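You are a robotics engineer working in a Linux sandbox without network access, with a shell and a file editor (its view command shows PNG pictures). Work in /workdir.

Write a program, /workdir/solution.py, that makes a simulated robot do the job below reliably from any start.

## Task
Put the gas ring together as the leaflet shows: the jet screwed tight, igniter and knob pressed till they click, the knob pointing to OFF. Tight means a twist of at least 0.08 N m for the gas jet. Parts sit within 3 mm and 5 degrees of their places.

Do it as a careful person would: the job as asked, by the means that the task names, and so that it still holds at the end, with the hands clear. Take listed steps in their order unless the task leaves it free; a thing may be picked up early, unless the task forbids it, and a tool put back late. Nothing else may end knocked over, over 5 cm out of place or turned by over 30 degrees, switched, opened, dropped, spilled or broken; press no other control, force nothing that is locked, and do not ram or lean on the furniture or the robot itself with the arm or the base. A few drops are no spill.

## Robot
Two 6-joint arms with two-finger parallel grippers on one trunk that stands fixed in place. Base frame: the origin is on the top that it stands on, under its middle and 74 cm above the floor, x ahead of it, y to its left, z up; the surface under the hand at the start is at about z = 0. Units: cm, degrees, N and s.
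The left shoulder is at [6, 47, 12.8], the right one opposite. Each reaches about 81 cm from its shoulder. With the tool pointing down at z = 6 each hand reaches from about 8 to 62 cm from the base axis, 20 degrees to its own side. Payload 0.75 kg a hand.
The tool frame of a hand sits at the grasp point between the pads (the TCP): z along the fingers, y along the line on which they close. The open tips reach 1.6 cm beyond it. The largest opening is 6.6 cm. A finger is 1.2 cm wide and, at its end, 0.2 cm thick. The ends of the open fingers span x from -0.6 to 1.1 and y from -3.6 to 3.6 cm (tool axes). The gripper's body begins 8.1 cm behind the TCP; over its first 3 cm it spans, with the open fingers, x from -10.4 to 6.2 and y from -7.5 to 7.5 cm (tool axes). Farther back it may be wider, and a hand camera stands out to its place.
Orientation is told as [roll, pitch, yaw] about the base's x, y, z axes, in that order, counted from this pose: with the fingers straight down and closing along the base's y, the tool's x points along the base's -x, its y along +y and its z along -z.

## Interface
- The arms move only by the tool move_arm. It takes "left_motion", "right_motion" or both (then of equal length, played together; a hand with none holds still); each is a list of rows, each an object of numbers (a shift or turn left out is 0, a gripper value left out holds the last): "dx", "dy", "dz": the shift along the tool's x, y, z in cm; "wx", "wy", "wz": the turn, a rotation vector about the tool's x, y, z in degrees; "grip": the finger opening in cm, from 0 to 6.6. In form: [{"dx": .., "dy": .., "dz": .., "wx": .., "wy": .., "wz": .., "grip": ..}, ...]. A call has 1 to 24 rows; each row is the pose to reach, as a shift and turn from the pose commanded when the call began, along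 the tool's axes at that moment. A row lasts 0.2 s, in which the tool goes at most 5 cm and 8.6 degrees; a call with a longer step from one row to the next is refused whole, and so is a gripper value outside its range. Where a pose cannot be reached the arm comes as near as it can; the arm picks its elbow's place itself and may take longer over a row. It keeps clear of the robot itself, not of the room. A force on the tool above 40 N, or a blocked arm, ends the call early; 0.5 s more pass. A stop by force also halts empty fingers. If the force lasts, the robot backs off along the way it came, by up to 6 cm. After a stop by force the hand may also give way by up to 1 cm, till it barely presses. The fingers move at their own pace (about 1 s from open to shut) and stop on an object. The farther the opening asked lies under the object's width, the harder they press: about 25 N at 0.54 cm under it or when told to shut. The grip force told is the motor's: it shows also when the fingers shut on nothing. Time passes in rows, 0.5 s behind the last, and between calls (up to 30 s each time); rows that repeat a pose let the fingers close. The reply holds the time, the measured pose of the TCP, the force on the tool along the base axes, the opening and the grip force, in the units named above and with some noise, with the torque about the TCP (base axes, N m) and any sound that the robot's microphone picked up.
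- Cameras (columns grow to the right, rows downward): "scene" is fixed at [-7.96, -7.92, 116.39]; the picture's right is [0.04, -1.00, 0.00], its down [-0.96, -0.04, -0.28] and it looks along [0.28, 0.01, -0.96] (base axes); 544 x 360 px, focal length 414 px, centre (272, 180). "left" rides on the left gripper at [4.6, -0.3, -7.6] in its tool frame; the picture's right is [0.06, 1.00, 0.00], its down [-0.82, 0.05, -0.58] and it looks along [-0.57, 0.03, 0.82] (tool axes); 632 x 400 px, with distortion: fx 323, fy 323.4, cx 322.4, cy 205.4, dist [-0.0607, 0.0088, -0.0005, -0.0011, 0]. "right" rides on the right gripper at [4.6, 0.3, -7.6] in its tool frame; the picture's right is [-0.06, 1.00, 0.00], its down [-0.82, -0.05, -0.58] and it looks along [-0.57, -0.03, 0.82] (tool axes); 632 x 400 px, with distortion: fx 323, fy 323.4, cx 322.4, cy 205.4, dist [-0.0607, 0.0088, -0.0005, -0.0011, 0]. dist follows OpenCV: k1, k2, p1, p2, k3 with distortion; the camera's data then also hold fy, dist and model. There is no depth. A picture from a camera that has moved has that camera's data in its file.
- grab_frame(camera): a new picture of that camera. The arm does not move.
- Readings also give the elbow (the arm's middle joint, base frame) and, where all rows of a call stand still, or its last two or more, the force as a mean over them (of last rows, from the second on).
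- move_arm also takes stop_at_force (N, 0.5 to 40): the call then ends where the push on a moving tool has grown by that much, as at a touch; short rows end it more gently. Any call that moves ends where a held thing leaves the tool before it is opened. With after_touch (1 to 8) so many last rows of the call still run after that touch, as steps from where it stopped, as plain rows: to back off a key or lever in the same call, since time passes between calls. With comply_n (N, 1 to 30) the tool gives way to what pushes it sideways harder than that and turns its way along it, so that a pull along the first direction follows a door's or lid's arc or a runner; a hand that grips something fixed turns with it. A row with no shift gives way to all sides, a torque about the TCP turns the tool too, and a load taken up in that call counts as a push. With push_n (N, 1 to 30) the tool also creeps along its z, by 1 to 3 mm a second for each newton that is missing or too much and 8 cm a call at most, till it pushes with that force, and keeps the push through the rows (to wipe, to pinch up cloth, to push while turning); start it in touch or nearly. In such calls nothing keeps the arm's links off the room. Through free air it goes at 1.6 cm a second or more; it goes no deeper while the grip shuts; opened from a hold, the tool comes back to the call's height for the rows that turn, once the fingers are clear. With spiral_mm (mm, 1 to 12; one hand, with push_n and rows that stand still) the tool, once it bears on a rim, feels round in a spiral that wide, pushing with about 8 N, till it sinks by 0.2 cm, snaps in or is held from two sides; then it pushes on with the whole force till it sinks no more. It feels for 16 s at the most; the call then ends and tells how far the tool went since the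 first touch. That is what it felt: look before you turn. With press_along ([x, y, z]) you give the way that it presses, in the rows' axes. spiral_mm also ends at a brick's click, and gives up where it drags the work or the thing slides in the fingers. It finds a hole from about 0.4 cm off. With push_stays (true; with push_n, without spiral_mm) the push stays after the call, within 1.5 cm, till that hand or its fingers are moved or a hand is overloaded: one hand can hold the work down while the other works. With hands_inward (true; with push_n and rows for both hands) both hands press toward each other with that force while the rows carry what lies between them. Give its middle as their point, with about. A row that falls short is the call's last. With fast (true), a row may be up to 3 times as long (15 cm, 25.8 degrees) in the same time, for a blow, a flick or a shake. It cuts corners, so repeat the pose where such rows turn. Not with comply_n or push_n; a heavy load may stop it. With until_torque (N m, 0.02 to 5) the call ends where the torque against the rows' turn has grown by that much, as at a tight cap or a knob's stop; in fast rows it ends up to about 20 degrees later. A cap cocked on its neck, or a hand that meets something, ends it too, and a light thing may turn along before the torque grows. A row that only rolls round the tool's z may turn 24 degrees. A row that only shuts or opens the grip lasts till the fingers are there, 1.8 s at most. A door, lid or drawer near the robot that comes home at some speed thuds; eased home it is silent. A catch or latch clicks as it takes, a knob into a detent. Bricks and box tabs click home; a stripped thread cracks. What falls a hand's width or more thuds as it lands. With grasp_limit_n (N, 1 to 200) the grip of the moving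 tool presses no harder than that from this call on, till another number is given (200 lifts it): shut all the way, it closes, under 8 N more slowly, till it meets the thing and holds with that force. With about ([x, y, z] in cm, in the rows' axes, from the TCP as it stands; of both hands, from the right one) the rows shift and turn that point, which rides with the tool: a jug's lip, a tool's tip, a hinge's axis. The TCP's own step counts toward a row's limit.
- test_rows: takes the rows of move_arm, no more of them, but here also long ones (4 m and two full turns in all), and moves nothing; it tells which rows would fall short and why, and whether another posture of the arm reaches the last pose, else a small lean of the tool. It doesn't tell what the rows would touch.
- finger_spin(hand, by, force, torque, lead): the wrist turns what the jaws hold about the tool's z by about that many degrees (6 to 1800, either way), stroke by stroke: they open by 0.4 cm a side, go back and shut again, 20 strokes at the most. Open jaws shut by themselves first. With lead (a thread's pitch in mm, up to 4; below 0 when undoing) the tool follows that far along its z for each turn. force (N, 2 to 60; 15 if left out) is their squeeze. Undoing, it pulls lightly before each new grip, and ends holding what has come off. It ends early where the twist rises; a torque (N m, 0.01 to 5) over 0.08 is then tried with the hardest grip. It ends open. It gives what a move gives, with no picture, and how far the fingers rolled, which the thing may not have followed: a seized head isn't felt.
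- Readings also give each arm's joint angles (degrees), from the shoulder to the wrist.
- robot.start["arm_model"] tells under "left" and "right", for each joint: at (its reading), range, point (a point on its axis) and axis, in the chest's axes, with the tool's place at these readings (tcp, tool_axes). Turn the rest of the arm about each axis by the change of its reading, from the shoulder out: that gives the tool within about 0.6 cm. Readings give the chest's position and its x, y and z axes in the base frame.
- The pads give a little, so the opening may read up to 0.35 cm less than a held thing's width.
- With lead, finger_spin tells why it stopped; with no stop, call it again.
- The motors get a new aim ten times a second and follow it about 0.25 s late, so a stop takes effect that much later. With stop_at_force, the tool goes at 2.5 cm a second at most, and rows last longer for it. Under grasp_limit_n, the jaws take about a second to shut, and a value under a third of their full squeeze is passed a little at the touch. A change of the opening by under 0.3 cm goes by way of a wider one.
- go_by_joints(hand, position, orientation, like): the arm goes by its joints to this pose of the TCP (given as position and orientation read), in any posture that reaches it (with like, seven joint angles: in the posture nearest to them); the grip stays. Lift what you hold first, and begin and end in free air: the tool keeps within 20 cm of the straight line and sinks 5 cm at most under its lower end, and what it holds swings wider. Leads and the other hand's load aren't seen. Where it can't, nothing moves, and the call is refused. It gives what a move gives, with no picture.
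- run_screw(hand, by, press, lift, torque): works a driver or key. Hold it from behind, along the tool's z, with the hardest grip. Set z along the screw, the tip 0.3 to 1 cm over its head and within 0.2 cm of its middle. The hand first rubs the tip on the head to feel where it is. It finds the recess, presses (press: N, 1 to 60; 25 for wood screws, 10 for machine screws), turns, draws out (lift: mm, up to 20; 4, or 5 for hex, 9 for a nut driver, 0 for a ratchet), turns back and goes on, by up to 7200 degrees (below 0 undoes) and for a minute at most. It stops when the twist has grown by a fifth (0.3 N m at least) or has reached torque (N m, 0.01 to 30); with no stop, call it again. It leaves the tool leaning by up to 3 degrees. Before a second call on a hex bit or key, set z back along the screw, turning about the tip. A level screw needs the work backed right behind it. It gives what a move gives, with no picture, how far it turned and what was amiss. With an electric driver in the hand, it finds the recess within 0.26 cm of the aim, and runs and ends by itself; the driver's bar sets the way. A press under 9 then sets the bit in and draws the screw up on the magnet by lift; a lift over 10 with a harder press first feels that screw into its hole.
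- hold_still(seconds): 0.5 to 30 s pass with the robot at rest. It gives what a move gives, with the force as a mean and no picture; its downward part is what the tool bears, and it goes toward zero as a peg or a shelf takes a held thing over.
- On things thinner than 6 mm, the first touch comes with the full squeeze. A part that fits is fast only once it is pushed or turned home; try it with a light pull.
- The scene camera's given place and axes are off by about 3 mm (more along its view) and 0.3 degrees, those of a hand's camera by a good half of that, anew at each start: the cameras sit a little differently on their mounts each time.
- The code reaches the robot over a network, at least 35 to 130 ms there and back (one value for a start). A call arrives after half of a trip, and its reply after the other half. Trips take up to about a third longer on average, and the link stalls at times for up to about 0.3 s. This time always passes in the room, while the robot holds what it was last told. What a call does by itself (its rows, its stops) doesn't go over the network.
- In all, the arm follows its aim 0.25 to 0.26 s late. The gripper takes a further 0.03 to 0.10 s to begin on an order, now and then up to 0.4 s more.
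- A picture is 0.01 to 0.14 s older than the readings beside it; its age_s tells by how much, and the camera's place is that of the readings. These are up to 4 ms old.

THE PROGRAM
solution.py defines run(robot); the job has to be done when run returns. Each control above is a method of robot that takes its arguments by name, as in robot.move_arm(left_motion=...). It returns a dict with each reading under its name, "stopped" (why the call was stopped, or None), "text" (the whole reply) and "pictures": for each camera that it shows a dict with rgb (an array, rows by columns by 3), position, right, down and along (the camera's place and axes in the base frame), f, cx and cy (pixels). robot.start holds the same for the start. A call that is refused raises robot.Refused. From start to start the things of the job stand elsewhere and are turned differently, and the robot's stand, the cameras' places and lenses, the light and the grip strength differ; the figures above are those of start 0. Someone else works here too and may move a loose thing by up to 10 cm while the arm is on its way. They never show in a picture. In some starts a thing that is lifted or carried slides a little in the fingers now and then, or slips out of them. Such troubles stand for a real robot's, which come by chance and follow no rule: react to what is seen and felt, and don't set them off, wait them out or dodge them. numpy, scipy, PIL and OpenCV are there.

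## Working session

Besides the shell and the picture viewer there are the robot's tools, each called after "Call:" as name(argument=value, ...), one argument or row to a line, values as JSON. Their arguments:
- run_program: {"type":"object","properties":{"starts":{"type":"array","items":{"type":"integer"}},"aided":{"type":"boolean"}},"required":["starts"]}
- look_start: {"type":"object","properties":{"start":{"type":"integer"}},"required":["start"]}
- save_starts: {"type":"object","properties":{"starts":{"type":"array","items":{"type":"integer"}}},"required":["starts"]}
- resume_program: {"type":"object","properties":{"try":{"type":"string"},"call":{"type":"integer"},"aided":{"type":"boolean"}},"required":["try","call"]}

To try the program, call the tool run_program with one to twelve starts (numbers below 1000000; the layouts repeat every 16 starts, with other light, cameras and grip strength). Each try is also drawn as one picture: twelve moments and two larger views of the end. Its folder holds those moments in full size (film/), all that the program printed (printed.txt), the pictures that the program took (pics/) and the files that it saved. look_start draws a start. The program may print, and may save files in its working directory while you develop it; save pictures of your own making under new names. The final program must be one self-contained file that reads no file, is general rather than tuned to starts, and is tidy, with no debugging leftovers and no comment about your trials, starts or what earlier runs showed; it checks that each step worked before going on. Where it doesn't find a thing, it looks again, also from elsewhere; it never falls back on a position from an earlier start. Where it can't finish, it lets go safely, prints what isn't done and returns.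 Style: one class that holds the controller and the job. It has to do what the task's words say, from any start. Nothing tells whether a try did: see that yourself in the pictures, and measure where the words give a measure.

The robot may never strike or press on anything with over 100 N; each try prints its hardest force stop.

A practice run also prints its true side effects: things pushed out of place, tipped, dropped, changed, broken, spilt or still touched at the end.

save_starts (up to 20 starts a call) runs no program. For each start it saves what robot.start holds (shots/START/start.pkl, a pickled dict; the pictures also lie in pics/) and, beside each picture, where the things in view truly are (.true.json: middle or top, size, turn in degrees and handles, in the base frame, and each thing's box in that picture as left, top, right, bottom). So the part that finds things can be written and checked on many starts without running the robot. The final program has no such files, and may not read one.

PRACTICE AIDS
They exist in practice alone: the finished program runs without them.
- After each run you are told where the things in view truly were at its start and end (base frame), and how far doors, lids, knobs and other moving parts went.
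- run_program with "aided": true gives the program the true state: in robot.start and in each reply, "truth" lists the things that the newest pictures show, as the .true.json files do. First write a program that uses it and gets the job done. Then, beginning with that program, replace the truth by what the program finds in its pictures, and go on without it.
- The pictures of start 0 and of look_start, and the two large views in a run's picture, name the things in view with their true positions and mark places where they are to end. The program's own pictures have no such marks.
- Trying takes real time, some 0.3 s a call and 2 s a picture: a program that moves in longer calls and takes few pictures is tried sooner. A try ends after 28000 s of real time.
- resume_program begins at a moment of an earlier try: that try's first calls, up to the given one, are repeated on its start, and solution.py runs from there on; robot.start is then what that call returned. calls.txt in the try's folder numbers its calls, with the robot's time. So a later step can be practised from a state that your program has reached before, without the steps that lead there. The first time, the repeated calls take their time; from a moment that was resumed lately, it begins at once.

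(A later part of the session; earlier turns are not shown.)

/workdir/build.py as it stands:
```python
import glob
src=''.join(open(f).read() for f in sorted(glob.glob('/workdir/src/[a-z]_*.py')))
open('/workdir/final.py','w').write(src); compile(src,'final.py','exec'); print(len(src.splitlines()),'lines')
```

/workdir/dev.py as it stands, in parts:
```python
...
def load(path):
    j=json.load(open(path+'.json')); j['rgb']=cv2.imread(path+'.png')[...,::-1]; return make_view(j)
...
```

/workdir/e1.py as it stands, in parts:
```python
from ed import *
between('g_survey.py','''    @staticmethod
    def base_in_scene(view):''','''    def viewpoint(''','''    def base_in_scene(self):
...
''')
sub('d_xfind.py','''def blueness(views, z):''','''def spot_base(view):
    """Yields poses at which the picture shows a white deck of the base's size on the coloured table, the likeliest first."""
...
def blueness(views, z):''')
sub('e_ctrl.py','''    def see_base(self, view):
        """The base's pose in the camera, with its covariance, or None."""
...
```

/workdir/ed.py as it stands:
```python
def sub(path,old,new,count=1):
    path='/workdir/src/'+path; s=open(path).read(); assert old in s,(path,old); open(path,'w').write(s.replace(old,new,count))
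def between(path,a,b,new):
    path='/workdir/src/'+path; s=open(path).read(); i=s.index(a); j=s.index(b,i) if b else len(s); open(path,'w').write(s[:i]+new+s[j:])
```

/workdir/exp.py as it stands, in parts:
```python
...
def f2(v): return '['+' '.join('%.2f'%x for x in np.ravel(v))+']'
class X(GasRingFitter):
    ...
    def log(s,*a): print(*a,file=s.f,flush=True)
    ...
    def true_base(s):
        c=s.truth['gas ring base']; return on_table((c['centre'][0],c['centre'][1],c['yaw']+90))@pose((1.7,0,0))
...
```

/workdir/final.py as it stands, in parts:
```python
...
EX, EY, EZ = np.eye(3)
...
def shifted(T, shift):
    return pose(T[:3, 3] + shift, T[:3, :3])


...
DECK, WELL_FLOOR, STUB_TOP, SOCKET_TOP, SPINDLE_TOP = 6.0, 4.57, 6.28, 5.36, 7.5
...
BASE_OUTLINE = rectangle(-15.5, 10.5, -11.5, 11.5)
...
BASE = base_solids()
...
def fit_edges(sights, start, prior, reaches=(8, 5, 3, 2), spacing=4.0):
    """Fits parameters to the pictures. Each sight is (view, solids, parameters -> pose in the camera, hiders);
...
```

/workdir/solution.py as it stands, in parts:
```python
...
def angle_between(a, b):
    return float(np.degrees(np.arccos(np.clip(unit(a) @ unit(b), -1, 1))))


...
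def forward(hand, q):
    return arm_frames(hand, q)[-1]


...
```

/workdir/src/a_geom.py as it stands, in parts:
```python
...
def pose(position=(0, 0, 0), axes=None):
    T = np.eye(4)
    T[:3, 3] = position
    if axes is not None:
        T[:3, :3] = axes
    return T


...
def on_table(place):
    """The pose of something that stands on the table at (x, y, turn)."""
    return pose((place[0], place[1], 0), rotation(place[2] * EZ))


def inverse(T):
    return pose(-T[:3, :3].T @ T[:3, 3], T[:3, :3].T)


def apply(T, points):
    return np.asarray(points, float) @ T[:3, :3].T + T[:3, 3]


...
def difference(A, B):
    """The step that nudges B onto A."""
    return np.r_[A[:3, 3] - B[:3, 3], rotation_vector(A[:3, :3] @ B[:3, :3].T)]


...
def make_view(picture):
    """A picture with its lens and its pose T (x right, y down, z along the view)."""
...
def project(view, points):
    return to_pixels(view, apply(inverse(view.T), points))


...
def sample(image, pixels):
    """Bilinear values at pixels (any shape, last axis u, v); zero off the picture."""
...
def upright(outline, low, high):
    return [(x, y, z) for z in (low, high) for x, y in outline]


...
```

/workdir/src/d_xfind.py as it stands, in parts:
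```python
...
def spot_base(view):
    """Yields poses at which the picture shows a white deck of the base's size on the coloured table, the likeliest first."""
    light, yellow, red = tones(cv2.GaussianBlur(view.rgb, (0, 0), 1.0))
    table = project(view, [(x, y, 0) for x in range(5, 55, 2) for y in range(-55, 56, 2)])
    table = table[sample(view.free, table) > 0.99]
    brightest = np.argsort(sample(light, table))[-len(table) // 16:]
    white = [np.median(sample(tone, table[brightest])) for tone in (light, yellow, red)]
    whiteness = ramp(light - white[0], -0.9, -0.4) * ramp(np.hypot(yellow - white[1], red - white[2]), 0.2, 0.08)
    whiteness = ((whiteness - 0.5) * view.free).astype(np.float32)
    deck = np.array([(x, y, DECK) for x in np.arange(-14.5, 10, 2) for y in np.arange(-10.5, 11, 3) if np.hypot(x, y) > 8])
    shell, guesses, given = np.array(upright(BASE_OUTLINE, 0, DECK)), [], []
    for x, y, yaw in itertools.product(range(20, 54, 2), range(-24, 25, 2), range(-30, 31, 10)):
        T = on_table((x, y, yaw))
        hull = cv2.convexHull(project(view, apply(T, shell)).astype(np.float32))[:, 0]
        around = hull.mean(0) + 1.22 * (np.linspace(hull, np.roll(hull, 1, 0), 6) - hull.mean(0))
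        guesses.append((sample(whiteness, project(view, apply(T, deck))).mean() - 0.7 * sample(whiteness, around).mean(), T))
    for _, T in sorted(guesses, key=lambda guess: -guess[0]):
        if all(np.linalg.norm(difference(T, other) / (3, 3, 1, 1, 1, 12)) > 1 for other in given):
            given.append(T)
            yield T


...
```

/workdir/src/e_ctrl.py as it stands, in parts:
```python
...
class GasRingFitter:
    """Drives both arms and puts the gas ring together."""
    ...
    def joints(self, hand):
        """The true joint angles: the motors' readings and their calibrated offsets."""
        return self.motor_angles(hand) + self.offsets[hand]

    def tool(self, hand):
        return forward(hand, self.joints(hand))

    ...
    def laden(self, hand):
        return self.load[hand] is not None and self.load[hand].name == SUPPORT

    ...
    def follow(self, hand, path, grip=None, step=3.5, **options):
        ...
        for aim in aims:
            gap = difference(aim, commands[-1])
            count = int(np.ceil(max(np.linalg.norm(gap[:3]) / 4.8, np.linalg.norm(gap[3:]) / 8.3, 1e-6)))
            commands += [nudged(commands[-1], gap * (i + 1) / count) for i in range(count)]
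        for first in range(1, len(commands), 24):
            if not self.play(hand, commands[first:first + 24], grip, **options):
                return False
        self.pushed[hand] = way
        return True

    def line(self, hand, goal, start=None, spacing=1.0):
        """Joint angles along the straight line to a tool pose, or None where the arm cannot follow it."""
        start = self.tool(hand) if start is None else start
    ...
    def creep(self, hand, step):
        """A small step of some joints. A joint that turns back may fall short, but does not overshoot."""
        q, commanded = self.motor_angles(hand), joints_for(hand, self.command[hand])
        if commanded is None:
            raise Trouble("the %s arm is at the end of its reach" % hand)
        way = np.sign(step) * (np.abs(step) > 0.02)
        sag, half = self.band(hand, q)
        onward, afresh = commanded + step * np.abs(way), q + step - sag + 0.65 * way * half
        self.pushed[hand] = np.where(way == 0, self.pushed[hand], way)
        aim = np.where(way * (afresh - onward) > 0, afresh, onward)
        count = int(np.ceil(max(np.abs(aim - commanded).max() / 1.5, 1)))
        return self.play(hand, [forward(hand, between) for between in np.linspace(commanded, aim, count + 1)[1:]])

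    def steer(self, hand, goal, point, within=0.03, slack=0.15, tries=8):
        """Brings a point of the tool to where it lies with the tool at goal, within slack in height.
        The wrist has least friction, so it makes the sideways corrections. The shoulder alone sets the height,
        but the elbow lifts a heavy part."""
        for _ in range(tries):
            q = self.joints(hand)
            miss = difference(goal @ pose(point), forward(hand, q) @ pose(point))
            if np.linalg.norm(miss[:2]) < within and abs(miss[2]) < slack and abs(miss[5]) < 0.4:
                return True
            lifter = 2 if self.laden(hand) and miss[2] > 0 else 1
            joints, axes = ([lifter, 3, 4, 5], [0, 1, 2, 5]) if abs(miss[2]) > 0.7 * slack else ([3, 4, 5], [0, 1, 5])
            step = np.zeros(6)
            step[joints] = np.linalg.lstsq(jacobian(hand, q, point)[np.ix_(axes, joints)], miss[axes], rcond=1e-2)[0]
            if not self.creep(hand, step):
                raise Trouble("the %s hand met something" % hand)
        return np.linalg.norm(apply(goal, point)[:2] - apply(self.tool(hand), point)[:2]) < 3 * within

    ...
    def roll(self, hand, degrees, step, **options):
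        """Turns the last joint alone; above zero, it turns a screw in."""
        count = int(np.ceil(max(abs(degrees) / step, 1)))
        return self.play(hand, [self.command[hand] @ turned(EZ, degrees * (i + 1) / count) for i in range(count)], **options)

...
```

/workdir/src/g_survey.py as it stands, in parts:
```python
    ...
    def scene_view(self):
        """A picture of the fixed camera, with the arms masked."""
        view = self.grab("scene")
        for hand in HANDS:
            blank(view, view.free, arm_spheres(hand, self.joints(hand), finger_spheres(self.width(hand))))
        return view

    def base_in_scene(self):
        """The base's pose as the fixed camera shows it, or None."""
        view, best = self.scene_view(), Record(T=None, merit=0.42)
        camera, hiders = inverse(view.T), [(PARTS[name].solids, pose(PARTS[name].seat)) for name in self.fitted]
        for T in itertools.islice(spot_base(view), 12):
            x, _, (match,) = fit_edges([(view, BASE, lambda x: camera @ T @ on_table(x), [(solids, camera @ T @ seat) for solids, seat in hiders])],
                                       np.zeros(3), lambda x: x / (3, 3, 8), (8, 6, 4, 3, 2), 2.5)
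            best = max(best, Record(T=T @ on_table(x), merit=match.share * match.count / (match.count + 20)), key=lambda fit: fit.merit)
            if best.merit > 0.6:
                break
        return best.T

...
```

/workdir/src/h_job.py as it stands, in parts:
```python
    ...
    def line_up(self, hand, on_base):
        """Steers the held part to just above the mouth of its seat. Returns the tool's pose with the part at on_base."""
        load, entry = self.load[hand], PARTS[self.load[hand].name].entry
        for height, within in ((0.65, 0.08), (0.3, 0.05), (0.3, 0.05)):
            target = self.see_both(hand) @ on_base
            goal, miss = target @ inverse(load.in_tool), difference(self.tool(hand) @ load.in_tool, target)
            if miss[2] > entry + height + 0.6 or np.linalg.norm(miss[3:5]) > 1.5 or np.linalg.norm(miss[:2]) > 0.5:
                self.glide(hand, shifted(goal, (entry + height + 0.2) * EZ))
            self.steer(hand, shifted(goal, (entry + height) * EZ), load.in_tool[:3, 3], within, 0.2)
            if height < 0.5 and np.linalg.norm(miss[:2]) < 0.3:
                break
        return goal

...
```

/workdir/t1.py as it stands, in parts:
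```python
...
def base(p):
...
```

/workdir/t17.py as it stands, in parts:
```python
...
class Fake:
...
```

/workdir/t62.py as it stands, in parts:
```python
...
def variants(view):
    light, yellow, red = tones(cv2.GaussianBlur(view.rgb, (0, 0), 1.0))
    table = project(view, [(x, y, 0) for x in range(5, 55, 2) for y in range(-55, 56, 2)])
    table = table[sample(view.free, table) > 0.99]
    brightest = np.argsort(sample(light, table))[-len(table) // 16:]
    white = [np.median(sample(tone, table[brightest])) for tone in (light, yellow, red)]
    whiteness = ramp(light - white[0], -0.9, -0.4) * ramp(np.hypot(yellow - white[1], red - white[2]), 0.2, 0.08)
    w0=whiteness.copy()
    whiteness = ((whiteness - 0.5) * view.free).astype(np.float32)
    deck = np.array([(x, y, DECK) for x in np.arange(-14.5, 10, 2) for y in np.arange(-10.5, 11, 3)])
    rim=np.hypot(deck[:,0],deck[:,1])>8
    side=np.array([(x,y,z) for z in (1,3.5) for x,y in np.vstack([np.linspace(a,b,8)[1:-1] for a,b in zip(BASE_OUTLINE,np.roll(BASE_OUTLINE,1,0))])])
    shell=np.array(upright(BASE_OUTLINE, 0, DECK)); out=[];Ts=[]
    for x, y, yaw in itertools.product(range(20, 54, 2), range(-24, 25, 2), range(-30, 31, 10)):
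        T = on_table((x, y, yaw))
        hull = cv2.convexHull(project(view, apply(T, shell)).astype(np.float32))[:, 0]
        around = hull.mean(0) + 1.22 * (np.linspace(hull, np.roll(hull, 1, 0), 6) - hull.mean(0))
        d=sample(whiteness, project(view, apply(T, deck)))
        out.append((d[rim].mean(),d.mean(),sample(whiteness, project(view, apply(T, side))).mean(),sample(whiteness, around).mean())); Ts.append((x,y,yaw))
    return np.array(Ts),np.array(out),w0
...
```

View /workdir/v/loww.png

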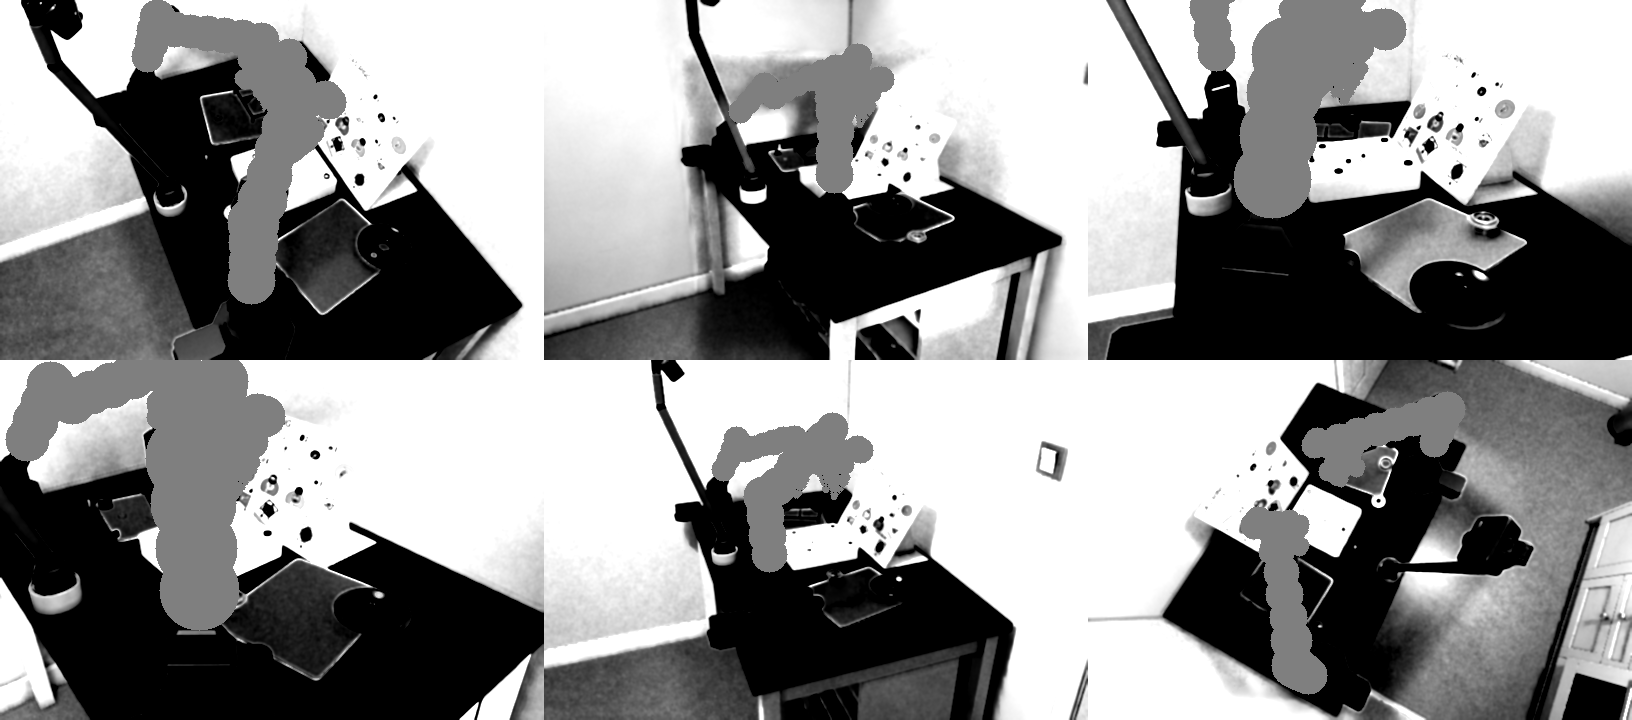

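```bash
cd /workdir && cat > t63.py <<'E'
import pickle,numpy as np
R=pickle.load(open('/tmp/rank.pkl','rb'))
def rank(w):
    res={}
    for st,(Ts,out,true,_,_) in R.items():
        sc=out@w; given=[]
        for i in np.argsort(-sc):
            if all(np.linalg.norm((Ts[i]-o)/(3,3,12))>1 for o in given):
                given.append(Ts[i])
                d=Ts[i]-true
                if np.hypot(*d[:2])<4.5 and abs(d[2])<12 or len(given)>60: break
        res[st]=len(given)
    return res
for w in [(1,0,0,-.7),(0,1,0,-.7),(0,1,0.5,-1),(0,1,1,-1.5),(0,1,0,-1),(0,1,0,-1.5),(0,1,0.5,-1.5),(0,1,0.5,-2.2),(0,1,1,-2),(0,1,1,-3),(1,0,0.5,-1.5)]:
    r=rank(np.array(w)); print(w,{k:v for k,v in r.items() if v>2})
E
python t63.py; grep -n "LEAFLET" src/d_world.py
```

```text
(1, 0, 0, -0.7) {9: 6, 139: 33, 153: 37}
(0, 1, 0, -0.7) {9: 21, 139: 38, 142: 3, 153: 61}
(0, 1, 0.5, -1) {139: 29, 153: 29}
(0, 1, 1, -1.5) {102: 3, 139: 10, 153: 15}
(0, 1, 0, -1) {9: 13, 11: 3, 139: 25, 142: 3, 153: 50}
(0, 1, 0, -1.5) {9: 10, 11: 4, 100: 4, 102: 6, 124: 3, 131: 3, 137: 4, 139: 20, 142: 4, 153: 36}
(0, 1, 0.5, -1.5) {139: 22, 142: 3, 153: 19}
(0, 1, 0.5, -2.2) {100: 4, 102: 4, 139: 12, 142: 3, 153: 20}
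(0, 1, 1, -2) {102: 5, 139: 7, 153: 10}
(0, 1, 1, -3) {14: 4, 100: 3, 102: 4, 139: 8, 142: 3, 153: 14}
(1, 0, 0.5, -1.5) {139: 14, 153: 16}
89:LEAFLET = [block("paper", [(x, y, z) for x, z in ((-9.65, 0), (9.65, 0), (0, 26.5)) for y in (-25, 25)])]
90:LEAFLET_ON_BASE = pose((24.2, 0, 0))
```

```bash
cd /workdir && python - <<'E'
from ed import *
sub('d_xfind.py','''    deck = np.array([(x, y, DECK) for x in np.arange(-14.5, 10, 2) for y in np.arange(-10.5, 11, 3) if np.hypot(x, y) > 8])
''','''    deck = np.array([(x, y, DECK) for x in np.arange(-14.5, 10, 2) for y in np.arange(-10.5, 11, 3)])
    walls = np.array(upright(np.linspace(BASE_OUTLINE, np.roll(BASE_OUTLINE, 1, 0), 8)[1:-1].reshape(-1, 2), 1, 3.5))
''')
sub('d_xfind.py','''        guesses.append((sample(whiteness, project(view, apply(T, deck))).mean() - 0.7 * sample(whiteness, around).mean(), T))
''','''        inside = sum(sample(whiteness, project(view, apply(T, points))).mean() for points in (deck, walls))
        guesses.append((inside - 2 * sample(whiteness, around).mean(), T))
''')
sub('d_xfind.py','a white deck of','a white box of')
E
grep -n "def upright" -A3 src/a_geom.py
cat > t61.py <<'E'
from dev import *
from t17 import Fake
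import os
ALL=pickle.load(open('layouts.pkl','rb'))
REACH=eval(sys.argv[1])
for n,st in enumerate(list(map(int,sys.argv[2:])) or sorted(int(d) for d in os.listdir('shots'))):
    s=GasRingFitter(Fake(st)); p=s.reply['pictures']['scene']; s.grab=lambda c: make_view(p)
    v=s.scene_view(); c=ALL[st%16]['gas ring base']; B=on_table((c['centre'][0],c['centre'][1],c['yaw']+90))@pose((1.7,0,0))
    t=time.time(); R=[]
    for T in itertools.islice(spot_base(v),16):
        x,_,(m,)=fit_edges([(v,BASE,lambda x: inverse(v.T)@T@on_table(x),())],np.zeros(3),lambda x:x/(3,3,8),REACH,2.5)
        d=difference(T@on_table(x),B); R.append((np.hypot(*d[:2])<2.2 and abs(d[5])<3,m.share*m.count/(m.count+20)))
    print(st,next((i for i,r in enumerate(R) if r[0]),None),'%.2f/%.2f'%(max([r[1] for r in R if r[0]]+[0]),max([r[1] for r in R if not r[0]]+[0])),end=' | ' if n%6<5 else '\n',flush=True)
E
(python t61.py "(8,6,4,3,2)" 132 139 149 153 102 48 9 142 > /tmp/a.txt &  python t61.py "(14,10,8,6,4,3,2)" 132 139 149 153 102 48 9 142 > /tmp/b.txt; wait); cat /tmp/a.txt; echo; cat /tmp/b.txt
```

```text
174:def upright(outline, low, high):
175-    return [(x, y, z) for z in (low, high) for x, y in outline]
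176-
177-
132 None 0.00/0.21 | 139 7 0.59/0.32 | 149 6 0.82/0.28 | 153 9 0.53/0.16 | 102 8 0.70/0.29 | 48 0 0.50/0.24
9 0 0.60/0.30 | 142 4 0.17/0.22 | 
132 0 0.60/0.20 | 139 7 0.61/0.31 | 149 6 0.82/0.28 | 153 9 0.53/0.37 | 102 5 0.70/0.32 | 48 0 0.50/0.16
9 0 0.58/0.31 | 142 0 0.75/0.21 | 
```

```bash
cd /workdir && (python t61.py "(14,10,8,6,4,3,2)" $(seq 0 15) $(seq 100 120) > /tmp/a.txt &  python t61.py "(14,10,8,6,4,3,2)" $(seq 121 158) > /tmp/b.txt; wait); cat /tmp/a.txt; echo; cat /tmp/b.txt
```

```text
0 0 0.71/0.20 | 1 0 0.70/0.23 | 2 0 0.73/0.28 | 3 0 0.71/0.23 | 4 0 0.65/0.16 | 5 0 0.73/0.19
6 0 0.71/0.20 | 7 0 0.67/0.23 | 8 0 0.74/0.22 | 9 0 0.58/0.31 | 10 0 0.71/0.23 | 11 0 0.80/0.22
12 0 0.75/0.26 | 13 0 0.76/0.30 | 14 0 0.70/0.21 | 15 0 0.67/0.26 | 100 0 0.70/0.32 | 101 0 0.70/0.24
102 5 0.70/0.32 | 103 0 0.68/0.24 | 104 1 0.74/0.22 | 105 0 0.68/0.22 | 106 0 0.72/0.21 | 107 0 0.64/0.29
108 0 0.70/0.23 | 109 0 0.70/0.15 | 110 0 0.71/0.13 | 111 0 0.67/0.18 | 112 0 0.65/0.25 | 113 0 0.69/0.21
114 0 0.70/0.25 | 115 0 0.74/0.23 | 116 0 0.65/0.21 | 117 0 0.68/0.23 | 118 0 0.70/0.19 | 119 0 0.57/0.24
120 0 0.71/0.24 | 
121 0 0.67/0.16 | 122 0 0.59/0.28 | 123 0 0.67/0.21 | 124 0 0.66/0.23 | 125 0 0.67/0.23 | 126 0 0.76/0.20
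127 0 0.69/0.16 | 128 1 0.63/0.27 | 129 0 0.73/0.22 | 130 0 0.65/0.29 | 131 0 0.74/0.31 | 132 0 0.60/0.20
133 0 0.68/0.20 | 134 0 0.68/0.29 | 135 0 0.65/0.38 | 136 0 0.67/0.17 | 137 0 0.64/0.33 | 138 0 0.70/0.26
139 7 0.61/0.31 | 140 0 0.57/0.21 | 141 0 0.74/0.20 | 142 0 0.75/0.21 | 143 0 0.68/0.23 | 144 0 0.58/0.28
145 0 0.66/0.25 | 146 0 0.65/0.15 | 147 0 0.69/0.18 | 148 0 0.71/0.25 | 149 6 0.82/0.28 | 150 0 0.70/0.24
151 0 0.70/0.16 | 152 0 0.74/0.22 | 153 9 0.53/0.37 | 154 0 0.72/0.30 | 155 0 0.60/0.26 | 156 0 0.67/0.32
157 0 0.72/0.27 | 158 0 0.72/0.20 | 
```

```bash
cd /workdir && cat exp.py dev_solution.py summ.sh
```

```text
import sys; sys.path.insert(0,'/workdir')
from dev import *
import copy,traceback
def f2(v): return '['+' '.join('%.2f'%x for x in np.ravel(v))+']'
class X(GasRingFitter):
    KEEP='offsets mount command command_known pushed lenses busy base wall boards places load fitted handled clicked ncall truth'.split()
    def __init__(s,robot):
        s.f=open('log.txt','w'); s.views=[]; s.truth={}; s.tag=''; s.ncall=0; s.t0=time.time(); s.upd(robot.start); super().__init__(robot)
    LIMIT=2700; TROUBLES=9; ntrouble=0
    def guard(s):
        if time.time()-s.t0>s.LIMIT or s.ntrouble>s.TROUBLES or os.path.exists('/workdir/STOP'): raise SystemError('dev guard')
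    def log(s,*a): print(*a,file=s.f,flush=True)
    def upd(s,r):
        for t in r.get('truth') or []: s.truth[t['name']+('L' if t['name']=='blue board' and t['centre'][1]>5 else '')]=t
    def note(s,r):
        s.ncall+=1; s.upd(r); s.guard()
        ex=[l[:230] for l in r['text'].split('\n') if not l.startswith(('left_','right_','right j','left j','chest','time','stops so','hardest','truth'))]
        if ex and 'torque grew' not in str(ex): s.log('    #%d t=%.1f'%(s.ncall,r['time_s']),ex)
        return super().note(r)
    def grab(s,camera):
        s.ncall+=1; r=s.robot.grab_frame(camera=camera); s.upd(r); s.inview=[t['name'] for t in r.get('truth') or []]; return make_view(r['pictures'][camera])
    def look(s,h):
        v=super().look(h); v.tag=s.tag; v.call=s.ncall; v.truth=copy.deepcopy(s.truth); v.inview=s.inview
        v.state=pickle.dumps(dict(base=s.base,places=s.places,fitted=s.fitted,boards=s.boards,load={k:l and (l.name,l.in_tool,l.hold.pad,l.hold.width) for k,l in s.load.items()}))
        s.views.append(pack(v)); s.last=v; return v
    def save(s):
        for v in s.views: v['tool']=forward(v['hand'],v['angles']+s.offsets[v['hand']]); v['T']=v['tool']@s.mount[v['hand']]
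        pickle.dump(dict(views=s.views,base=s.base,truth=s.truth,offsets=s.offsets,mount=s.mount),open('data.pkl','wb'))
    def true_base(s):
        c=s.truth['gas ring base']; return on_table((c['centre'][0],c['centre'][1],c['yaw']+90))@pose((1.7,0,0))
    def check(s,label):
        pickle.dump({k:getattr(s,k) for k in s.KEEP},open(f'state_{s.ncall}.pkl','wb')); s.log('CHECKPOINT',s.ncall,label,'t=%.0f real=%.0f'%(s.reply['time_s'],time.time()-s.t0))
    def restore(s,path):
        vars(s).update(pickle.load(open('/workdir/runs/'+path,'rb'))); s.upd(s.robot.start)
    def err(s,k,T):
        t=s.truth.get(k)
        if not t or T is None: return ''
        return 'err%s T%.0f/%s'%(f2(apply(T,PARTS[k].middle)-t['centre']),tilt_of(T),t['tilt'])+('' if PARTS[k].round else ' y%.0f'%wrap(heading(T[:2,0])-t['yaw']-90,90 if k==SUPPORT else 360))
    def rel(s,k):
        if k not in s.truth or 'gas ring base' not in s.truth: return ''
        t=s.truth[k]; c=s.truth['gas ring base']
        return 'TRUE %s y%s t%s'%(f2(apply(inverse(s.true_base()),t['centre'])-PARTS[k].middle-PARTS[k].seat),t['yaw']-c['yaw'],t['tilt'])
    def off(s,k,T=None):
        o=inverse(s.seat(k))@(s.places[k] if T is None else T); return 'SEEN %s y%.1f t%.1f'%(f2(apply(o,PARTS[k].middle)-PARTS[k].middle),heading(o[:2,0]),tilt_of(o))
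    def st(s,h): return '#%d F%s w%.2f'%(s.ncall,f2(s.force(h)),s.width(h))
    # wrappers
    def attempt(s,step,*a):
        s.trouble0=s.trouble; s.trouble=None; r=super().attempt(step,*a)
        if s.trouble: s.ntrouble+=1; s.log('!! TROUBLE in',step.__name__,'#%d'%s.ncall,s.trouble[:200])
        s.trouble=s.trouble or s.trouble0; return r
    def calibrate(s):
        s.tag='calib'; super().calibrate()
        if s.truth: s.log('calib',f2(difference(s.base,s.true_base())))
    def survey(s):
        s.tag='survey'; super().survey(); s.log('survey: wall-base %.1f boards %d'%(s.wall-s.base[1,3],len(s.boards)),'missing',[k for k in PARTS if k not in s.places])
        for k,T in s.places.items(): s.log('   ',k,f2(T[:3,3]),s.err(k,T))
    def assemble(s,k):
        s.check(k); return super().assemble(k)
    def locate(s,k):
        s.tag='locate '+k; super().locate(k); s.log('located',k,'#%d'%s.ncall,f2(s.places[k][:3,3]),s.err(k,s.places[k]))
    def examine(s,k,g,views):
        T=super().examine(k,g,views)
        if T is None: s.log('  examine failed',k,'#%d'%s.ncall,len(views),f2(g[:3,3]),s.err(k,g))
        return T
    def tell_ends(s,T):
        s.tag='ends gas jet'; R=super().tell_ends(T); s.log('  tell_ends',f2(T[:3,2]),f2(R[:3,2]),'#%d'%s.ncall); return R
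    def search(s,k,*a):
        n=s.ncall; T=super().search(k,*a); s.log('  search',k,'#%d-%d'%(n,s.ncall),T is not None and f2(T[:3,3]),s.err(k,T)); return T
    def refine(s,k,*a,**kw):
        s.fit=super().refine(k,*a,**kw); return s.fit
    def approach(s,k,plan,*a):
        s.tag='approach '+k; s.log('approach',k,plan.hand,'tilt',plan.tilt,'cost %.1f'%plan.cost,'pad',plan.hold.pad[[0,2]],'goal',f2(plan.goal[:3,3]),'T%.0f'%tilt_of(plan.goal),'real=%.0f'%(time.time()-s.t0))
        try: super().approach(k,plan,*a)
        finally: s.log('  down q%.2f'%s.fit.quality,s.err(k,s.places[k]),'miss',f2(difference(s.tool(plan.hand),s.places[k]@plan.tool)),s.st(plan.hand))
    def measure_load(s,h,v):
        l=s.load[h]; old=l.in_tool; s.tag='held '+l.name
        try: s.fit=super().measure_load(h,v); return s.fit
        finally: s.log('  load q%.2f s%.2f'%(s.fit.quality,s.fit.share),f2(difference(l.in_tool@pose(PARTS[l.name].middle),old@pose(PARTS[l.name].middle))),s.err(l.name,v.tool@l.in_tool),s.st(h))
    def measure_base(s,v):
        old=s.base; T=super().measure_base(v); s.log('     base',T is not None and f2(difference(T,old))); return T
    def see_both(s,h):
        seen=super().see_both(h); l=s.load[h]; s.log('     ',s.off(l.name,s.base@inverse(seen)@s.tool(h)@l.in_tool),s.rel(l.name)); return seen
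    def line_up(s,h,ob):
        g=super().line_up(h,ob); l=s.load[h]; s.log('  lined up',f2(difference(s.tool(h)@l.in_tool,g@l.in_tool)),s.st(h)); return g
    def lower(s,h,g):
        r=super().lower(h,g); l=s.load[h]; s.log('  lowered %.2f'%r,f2(difference(s.tool(h)@l.in_tool,g@l.in_tool)),s.st(h),s.rel(l.name)); return r
    def feel_for_seat(s,h,f):
        T=s.tool(h); super().feel_for_seat(h,f); s.log('  SPIRAL',f2(difference(s.tool(h),T)),s.st(h),s.rel(s.load[h].name))
    def press_home(s,h,ob):
        r=super().press_home(h,ob); s.log('  press_home',r,s.st(h)); return r
    def shut_on(s,h,g):
        r=super().shut_on(h,g); s.gf=s.reply[h+'_grip_force']
        if not r: s.log('  shut_on failed',s.st(h))
        return r
    def twist_jet(s,h,*a,**k):
        r=super().twist_jet(h,*a,**k); s.log('  twist',a,'%.0f'%r[0],r[1],f2(apply(s.tool(h),SPINNING.pad)-apply(s.seat(JET),SPINNING.point)),'#%d'%s.ncall,'g%.0f'%s.gf,s.rel(JET)[15:]); return r
    def inspect(s,k,views):
        try: return super().inspect(k,views)
        finally: s.log('INSPECT',k,'#%d q%.2f'%(s.ncall,s.fit.quality),s.off(k),s.rel(k),s.in_place(k))
def dev_run(robot,state=None,upto=None):
    s=X(robot)
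    try:
        if state:
            s.restore(state); s.get_ready=lambda: True
            asm=s.assemble; s.assemble=lambda k: k in s.fitted or asm(k)
        if upto:
            asm2=s.assemble; s.assemble=lambda k: list(PARTS).index(k)<=list(PARTS).index(upto) and asm2(k)
        s.run()
    except Exception: s.log(traceback.format_exc()); print(traceback.format_exc()[-600:])
    finally:
        import resource; s.log('END t=%.0f real=%.0f calls %d cpu=%.0f mem=%.0f'%(s.reply['time_s'],time.time()-s.t0,s.ncall,time.process_time(),resource.getrusage(0).ru_maxrss/1e3),len(s.fitted)); s.save()
import sys; sys.path.insert(0,'/workdir')
from exp import *
def run(robot): dev_run(robot)
for d in /workdir/runs/$1_*; do echo "== $(basename $d) $(date -r $d/solution.py +%T) $(date -r $d/log.txt +%T)"; grep -h "TROUBLE\|^END\|^survey\|search\|tell_ends\|failed\|press_home False\|Error\|INSPECT.*False" $d/log.txt | cut -c1-140; grep -h "CHECKPOINT" $d/log.txt | awk '{printf "%s:%s ",$2,$(NF-1)}'; echo; grep -h "twist" $d/log.txt | awk '{printf "%s%s ",$4,substr($5,1,1)} END{print $10}'; done
```

```bash
cd /workdir && python - <<'E'
from ed import *
sub('g_survey.py','Record(T=None, merit=0.42)','Record(T=None, merit=0.44)')
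sub('g_survey.py','itertools.islice(spot_base(view), 12)','itertools.islice(spot_base(view), 20)')
sub('g_survey.py','lambda x: x / (3, 3, 8), (8, 6, 4, 3, 2), 2.5)','lambda x: x / (3, 3, 8), (14, 10, 8, 6, 4, 3, 2), 2.5)')
sub('g_survey.py','if best.merit > 0.6:','if best.merit > 0.55:')
sub('e_ctrl.py','''        """A small step of some joints. A joint that turns back may fall short, but does not overshoot."""''',
'''        """A small step of some joints. A joint that turns back may fall short, but does not overshoot.
        The friction of shoulder and elbow is less well known, so it is made up for only where they turn back."""''')
sub('e_ctrl.py','''        self.pushed[hand] = np.where(way == 0, self.pushed[hand], way)
        aim = np.where(way * (afresh - onward) > 0, afresh, onward)
''','''        slack = (way * (afresh - onward) > 0) & ((way != self.pushed[hand]) | (np.arange(6) > 2))
        self.pushed[hand] = np.where(way == 0, self.pushed[hand], way)
        aim = np.where(slack, afresh, onward)
''')
sub('e_ctrl.py','''        but the elbow lifts a heavy part."""
        for _ in range(tries):
''','''        but the elbow lifts a heavy part. Gives up where these corrections tilt the hand."""
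        start = self.tool(hand)
        for _ in range(tries):
''')
sub('e_ctrl.py','''                return True
            lifter =''','''                return True
            if angle_between(start[:3, 2], forward(hand, q)[:3, 2]) > (1.5 if self.laden(hand) else 3):
                return False
            lifter =''')
E
sed -n '/def steer/,/def push/p' src/e_ctrl.py
python - <<'E'
s=open('/workdir/exp.py').read()
s=s.replace('''    def calibrate(s):
''','''    def base_in_scene(s):
        T=None if os.getcwd().endswith('start139') else super().base_in_scene(); s.log('scene base',T is not None and f2(T[:2,3]),'#%d'%s.ncall); return T
    def base_from_above(s,h):
        s.tag='lookout'; T=super().base_from_above(h); s.log('hand base',T is not None and f2(T[:2,3]),'#%d'%s.ncall); return T
    def steer(s,h,goal,point,*a):
        n=s.ncall; q=s.joints(h); r=super().steer(h,goal,point,*a)
        if s.laden(h) or not r and len(a)<3: s.log('     steer',r,s.ncall-n,f2(difference(s.tool(h)@pose(point),goal@pose(point))),'dq',f2(s.joints(h)-q))
        return r
    def calibrate(s):
''')
s=s.replace("if s.truth: s.log('calib',f2(difference(s.base,s.true_base())))","s.log('calib',f2(difference(s.base,s.true_base())) if s.truth else f2(s.base[:2,3]),f2(s.offsets['left']),f2(s.offsets['right']))")
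open('/workdir/exp.py','w').write(s)
E
python build.py && cp dev_solution.py solution.py
```

```text
    def steer(self, hand, goal, point, within=0.03, slack=0.15, tries=8):
        """Brings a point of the tool to where it lies with the tool at goal, within slack in height.
        The wrist has least friction, so it makes the sideways corrections. The shoulder alone sets the height,
        but the elbow lifts a heavy part. Gives up where these corrections tilt the hand."""
        start = self.tool(hand)
        for _ in range(tries):
            q = self.joints(hand)
            miss = difference(goal @ pose(point), forward(hand, q) @ pose(point))
            if np.linalg.norm(miss[:2]) < within and abs(miss[2]) < slack and abs(miss[5]) < 0.4:
                return True
            if angle_between(start[:3, 2], forward(hand, q)[:3, 2]) > (1.5 if self.laden(hand) else 3):
                return False
            lifter = 2 if self.laden(hand) and miss[2] > 0 else 1
            joints, axes = ([lifter, 3, 4, 5], [0, 1, 2, 5]) if abs(miss[2]) > 0.7 * slack else ([3, 4, 5], [0, 1, 5])
            step = np.zeros(6)
            step[joints] = np.linalg.lstsq(jacobian(hand, q, point)[np.ix_(axes, joints)], miss[axes], rcond=1e-2)[0]
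            if not self.creep(hand, step):
                raise Trouble("the %s hand met something" % hand)
        return np.linalg.norm(apply(goal, point)[:2] - apply(self.tool(hand), point)[:2]) < 3 * within

    def push(self, hand, depth, step=0.3, **options):
2134 lines
```

```bash
cd /workdir && python - <<'E'
from ed import *
sub('h_job.py','for height, within in ((0.65, 0.08), (0.3, 0.05), (0.3, 0.05)):','for height, within in ((0.65, 0.08), *[(0.3, 0.05)] * 3):')
sub('h_job.py','''            self.steer(hand, shifted(goal, (entry + height) * EZ), load.in_tool[:3, 3], within, 0.2)
            if height < 0.5 and np.linalg.norm(miss[:2]) < 0.3:
''','''            there = self.steer(hand, shifted(goal, (entry + height) * EZ), load.in_tool[:3, 3], within, 0.2)
            if there and height < 0.5 and np.linalg.norm(miss[:2]) < 0.3:
''')
E
python build.py; df -h /workdir | tail -1; free -m | head -2
```

```text
2134 lines
/dev/vda        252G  4.0G   78G   5% /
               total        used        free      shared  buff/cache   available
Mem:            3984         356        3275          13         586        3628
```

Call:
run_program(
  starts=[51,19,48,102,132,139,149,153],
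)

```text
start 51: the program ran to its end; ended at 802 s after 547 calls; force stops 0; side effects: none; picture: runs/039_start51/film.png
truly, at the start (base frame, cm): gas ring base middle [35.0, -1.5, 3.8], turned -92.0 degrees; drip bowl middle [36.2, -46.3, 1.9], turned -69.0 degrees; burner body middle [19.6, -31.7, 2.7], turned 152.0 degrees; flame crown middle [13.6, -11.1, 0.7], turned 133.0 degrees; burner cover middle [21.6, -46.4, 1.7], turned 101.0 degrees; pan support middle [37.1, 28.9, 3.4], turned -95.0 degrees; igniter middle [45.4, 13.6, 0.5], turned -12.0 degrees; control knob middle [20.9, 14.8, 1.2], turned -98.0 degrees; leaflet middle [60.5, -1.0, 13.3], turned -90.0 degrees; blue board middle [34.2, -34.8, 0.5], turned -82.0 degrees; blue board middle [32.7, 30.2, 1.0], turned -95.0 degrees
truly, at the end (base frame, cm): gas ring base middle [34.9, -1.5, 3.8], turned -92.0 degrees; drip bowl middle [36.6, -1.6, 5.5], turned -92.0 degrees; burner body middle [36.7, -1.5, 6.3], turned 144.0 degrees; flame crown middle [36.6, -1.6, 8.1], turned 159.0 degrees; burner cover middle [36.6, -1.6, 8.8], turned -8.0 degrees; pan support middle [36.6, -1.6, 8.4], turned -92.0 degrees; igniter middle [32.9, -1.5, 6.4], turned -11.0 degrees; control knob middle [24.2, -1.2, 7.4], turned -93.0 degrees; blue board middle [34.2, -34.8, 0.5], turned -82.0 degrees; blue board middle [32.7, 30.2, 1.0], turned -95.0 degrees
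The gas ring is put together.

start 19: the program ran to its end; ended at 694 s after 506 calls; force stops 0; side effects: none; picture: runs/039_start19/film.png
truly, at the start (base frame, cm): gas ring base middle [35.0, -1.5, 3.8], turned -92.0 degrees; drip bowl middle [36.2, -46.3, 1.9], turned -69.0 degrees; burner body middle [19.6, -31.7, 2.7], turned 152.0 degrees; flame crown middle [13.6, -11.1, 0.7], turned 133.0 degrees; burner cover middle [21.6, -46.4, 1.7], turned 101.0 degrees; pan support middle [37.1, 28.9, 3.4], turned -95.0 degrees; gas jet middle [29.0, 46.2, 0.9], turned -150.0 degrees; igniter middle [45.4, 13.6, 0.5], turned -12.0 degrees; control knob middle [20.9, 14.8, 1.2], turned -98.0 degrees; blue board middle [32.7, 30.2, 1.0], turned -95.0 degrees; blue board middle [34.2, -34.8, 0.5], turned -82.0 degrees; leaflet middle [60.5, -1.0, 13.3], turned -90.0 degrees
truly, at the end (base frame, cm): gas ring base middle [35.0, -1.6, 3.8], turned -92.0 degrees; drip bowl middle [36.7, -1.6, 5.5], turned -92.0 degrees; burner body middle [36.6, -1.6, 6.3], turned 151.0 degrees; flame crown middle [36.6, -1.6, 8.1], turned 70.0 degrees; burner cover middle [36.6, -1.7, 8.8], turned -84.0 degrees; pan support middle [36.7, -1.7, 8.4], turned -92.0 degrees; igniter middle [33.0, -1.5, 6.4], turned -36.0 degrees; control knob middle [24.2, -1.2, 7.4], turned -92.0 degrees; blue board middle [34.2, -34.8, 0.5], turned -82.0 degrees; blue board middle [32.7, 30.2, 1.0], turned -95.0 degrees
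The gas ring is put together.

start 48: the program ran to its end; ended at 738 s after 498 calls; force stops 0; side effects: none; picture: runs/039_start48/film.png
truly, at the start (base frame, cm): gas ring base middle [35.0, -6.0, 3.8], turned -90.0 degrees; drip bowl middle [45.4, -42.7, 1.9], turned -170.0 degrees; burner body middle [17.5, -25.4, 1.7], turned -56.0 degrees; flame crown middle [22.4, -43.5, 1.7], turned -23.0 degrees; burner cover middle [25.0, -54.6, 0.9], turned -160.0 degrees; pan support middle [41.1, 32.6, 2.9], turned 155.0 degrees; control knob middle [15.4, 32.8, 1.2], turned 121.0 degrees; blue board middle [34.4, 25.1, 1.0], turned -95.0 degrees; blue board middle [33.6, -38.7, 0.5], turned -84.0 degrees; leaflet middle [61.6, -3.4, 13.3], turned -92.0 degrees
truly, at the end (base frame, cm): gas ring base middle [35.0, -6.0, 3.8], turned -90.0 degrees; drip bowl middle [36.6, -6.0, 5.5], turned -90.0 degrees; burner cover middle [36.7, -5.9, 8.8], turned 67.0 degrees; pan support middle [36.8, -6.0, 8.4], turned 90.0 degrees; control knob middle [24.2, -6.0, 7.4], turned -90.0 degrees; blue board middle [33.6, -38.6, 0.5], turned -84.0 degrees; blue board middle [34.4, 25.1, 1.0], turned -95.0 degrees
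The gas ring is put together.

start 102: the program ran to its end; ended at 591 s after 428 calls; force stops 0; side effects: none; picture: runs/039_start102/film.png
truly, at the start (base frame, cm): gas ring base middle [34.3, -6.2, 3.8], turned -88.0 degrees; drip bowl middle [47.9, -41.5, 1.9], turned -37.0 degrees; burner body middle [31.8, -29.6, 2.7], turned 101.0 degrees; flame crown middle [20.2, -41.6, 1.5], turned -74.0 degrees; burner cover middle [19.2, -34.0, 1.7], turned -26.0 degrees; pan support middle [39.9, 29.0, 3.4], turned -25.0 degrees; igniter middle [33.5, 10.8, 1.7], turned 58.0 degrees; control knob middle [14.4, 27.5, 1.2], turned -27.0 degrees; blue board middle [33.5, 25.7, 1.0], turned -103.0 degrees; blue board middle [35.7, -39.8, 0.5], turned -77.0 degrees; leaflet middle [61.3, -5.7, 13.3], turned -88.0 degrees
truly, at the end (base frame, cm): gas ring base middle [34.3, -6.3, 3.8], turned -89.0 degrees; drip bowl middle [36.0, -6.3, 5.5], turned -86.0 degrees; flame crown middle [35.9, -6.3, 8.1], turned -103.0 degrees; burner cover middle [35.9, -6.2, 8.8], turned -10.0 degrees; pan support middle [35.9, -6.2, 8.4], turned 1.0 degrees; control knob middle [23.5, -6.5, 7.4], turned -88.0 degrees; blue board middle [35.7, -39.8, 0.5], turned -77.0 degrees; blue board middle [33.5, 25.7, 1.0], turned -103.0 degrees
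The gas ring is put together.

start 132: the program ran to its end; ended at 708 s after 478 calls; force stops 0; side effects: none; picture: runs/039_start132/film.png
truly, at the start (base frame, cm): gas ring base middle [35.0, -6.0, 3.8], turned -90.0 degrees; drip bowl middle [49.2, -40.5, 1.9], turned -78.0 degrees; burner body middle [15.2, -12.4, 1.7], turned 177.0 degrees; flame crown middle [18.5, -24.0, 1.2], turned 72.0 degrees; burner cover middle [16.2, -34.9, 0.7], turned 121.0 degrees; pan support middle [44.3, 29.9, 2.9], turned 90.0 degrees; control knob middle [39.2, 15.3, 2.2], turned 59.0 degrees; blue board middle [36.3, 27.2, 1.0], turned -100.0 degrees; blue board middle [35.9, -35.4, 0.5], turned -77.0 degrees; leaflet middle [61.3, -6.1, 13.3], turned -90.0 degrees
truly, at the end (base frame, cm): gas ring base middle [35.0, -6.1, 3.8], turned -90.0 degrees; drip bowl middle [36.7, -6.2, 5.5], turned -91.0 degrees; flame crown middle [36.6, -6.1, 8.1], turned 33.0 degrees; burner cover middle [36.7, -6.2, 8.8], turned 1.0 degrees; pan support middle [36.7, -6.1, 8.4], turned 90.0 degrees; igniter middle [33.0, -6.1, 6.4], turned -41.0 degrees; control knob middle [24.2, -6.0, 7.4], turned -90.0 degrees; blue board middle [35.9, -35.4, 0.5], turned -77.0 degrees; blue board middle [36.3, 27.2, 1.0], turned -100.0 degrees
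The gas ring is put together.

start 139: the program ran to its end; ended at 647 s after 439 calls; force stops 0; side effects: none; picture: runs/039_start139/film.png
truly, at the start (base frame, cm): gas ring base middle [33.7, -6.4, 3.8], turned -92.0 degrees; drip bowl middle [37.6, -30.0, 1.9], turned 99.0 degrees; burner body middle [30.9, -53.1, 1.7], turned -87.0 degrees; flame crown middle [19.9, -31.5, 1.6], turned 122.0 degrees; burner cover middle [22.5, -52.5, 0.9], turned -81.0 degrees; pan support middle [40.1, 26.2, 3.4], turned -99.0 degrees; control knob middle [25.2, 36.4, 2.2], turned 178.0 degrees; leaflet middle [60.5, -6.0, 13.3], turned -90.0 degrees; blue board middle [35.8, 27.9, 1.0], turned -99.0 degrees; blue board middle [35.8, -35.9, 0.5], turned -83.0 degrees
truly, at the end (base frame, cm): gas ring base middle [33.7, -6.4, 3.8], turned -92.0 degrees; drip bowl middle [35.3, -6.5, 5.5], turned -92.0 degrees; flame crown middle [35.4, -6.5, 8.1], turned -149.0 degrees; burner cover middle [35.4, -6.5, 8.8], turned 79.0 degrees; pan support middle [35.4, -6.5, 8.4], turned -93.0 degrees; control knob middle [22.9, -6.0, 7.4], turned -92.0 degrees; blue board middle [35.8, -35.8, 0.5], turned -83.0 degrees; blue board middle [35.8, 27.9, 1.0], turned -99.0 degrees
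The gas ring is put together.

start 149: the program ran to its end; ended at 653 s after 497 calls; force stops 0; side effects: none; picture: runs/039_start149/film.png
truly, at the start (base frame, cm): gas ring base middle [34.3, 4.7, 3.8], turned -91.0 degrees; drip bowl middle [35.3, -45.7, 1.6], turned -69.0 degrees; burner body middle [49.4, -28.5, 2.7], turned -111.0 degrees; flame crown middle [20.6, -31.9, 1.3], turned -132.0 degrees; burner cover middle [20.1, -24.3, 1.7], turned -1.0 degrees; pan support middle [34.4, 33.8, 3.4], turned 71.0 degrees; gas jet middle [33.5, 53.9, 0.9], turned 71.0 degrees; control knob middle [46.2, 46.1, 2.2], turned 75.0 degrees; blue board middle [38.5, 36.9, 1.0], turned -114.0 degrees; leaflet middle [60.7, 4.4, 13.3], turned -88.0 degrees; blue board middle [37.3, -28.9, 0.5], turned -66.0 degrees
truly, at the end (base frame, cm): gas ring base middle [34.2, 4.8, 3.8], turned -90.0 degrees; drip bowl middle [35.9, 4.9, 5.5], turned -91.0 degrees; burner body middle [35.9, 4.8, 6.3], turned -96.0 degrees; flame crown middle [35.9, 4.8, 8.1], turned 126.0 degrees; burner cover middle [36.0, 4.8, 8.8], turned 84.0 degrees; pan support middle [35.9, 4.9, 8.4], turned 90.0 degrees; igniter middle [32.2, 4.8, 6.4], turned -75.0 degrees; control knob middle [23.4, 4.8, 7.4], turned -90.0 degrees; blue board middle [38.5, 36.9, 1.0], turned -114.0 degrees; blue board middle [37.3, -28.9, 0.5], turned -66.0 degrees
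The gas ring is put together.

start 153: the program ran to its end; ended at 698 s after 489 calls; force stops 0; side effects: none; picture: runs/039_start153/film.png
truly, at the start (base frame, cm): gas ring base middle [35.0, -6.0, 3.8], turned -90.0 degrees; drip bowl middle [45.1, -46.2, 1.9], turned 129.0 degrees; burner body middle [25.4, -26.9, 2.7], turned 12.0 degrees; flame crown middle [9.6, -14.6, 0.7], turned 157.0 degrees; burner cover middle [20.4, -40.9, 0.9], turned 11.0 degrees; pan support middle [43.6, 26.2, 3.4], turned -16.0 degrees; gas jet middle [20.5, 16.7, 1.9], turned 140.0 degrees; igniter middle [22.4, 38.7, 1.7], turned 76.0 degrees; control knob middle [25.6, 34.8, 2.2], turned 53.0 degrees; blue board middle [36.8, 24.6, 1.0], turned -100.0 degrees; blue board middle [37.2, -35.9, 0.5], turned -77.0 degrees; leaflet middle [60.5, -6.0, 13.3], turned -90.0 degrees
truly, at the end (base frame, cm): gas ring base middle [35.0, -6.0, 3.8], turned -90.0 degrees; drip bowl middle [36.6, -6.1, 5.5], turned -90.0 degrees; burner body middle [36.7, -6.1, 6.3], turned 13.0 degrees; flame crown middle [36.6, -6.1, 8.1], turned 126.0 degrees; burner cover middle [36.5, -6.1, 8.8], turned -28.0 degrees; pan support middle [36.8, -6.1, 8.4], turned 0.0 degrees; igniter middle [33.0, -6.0, 6.4], turned 63.0 degrees; control knob middle [24.2, -6.0, 7.4], turned -90.0 degrees; blue board middle [37.2, -35.9, 0.5], turned -77.0 degrees; blue board middle [36.8, 24.6, 1.0], turned -100.0 degrees; leaflet middle [60.5, -6.0, 13.3], turned -90.0 degrees
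The gas ring is put together.
```

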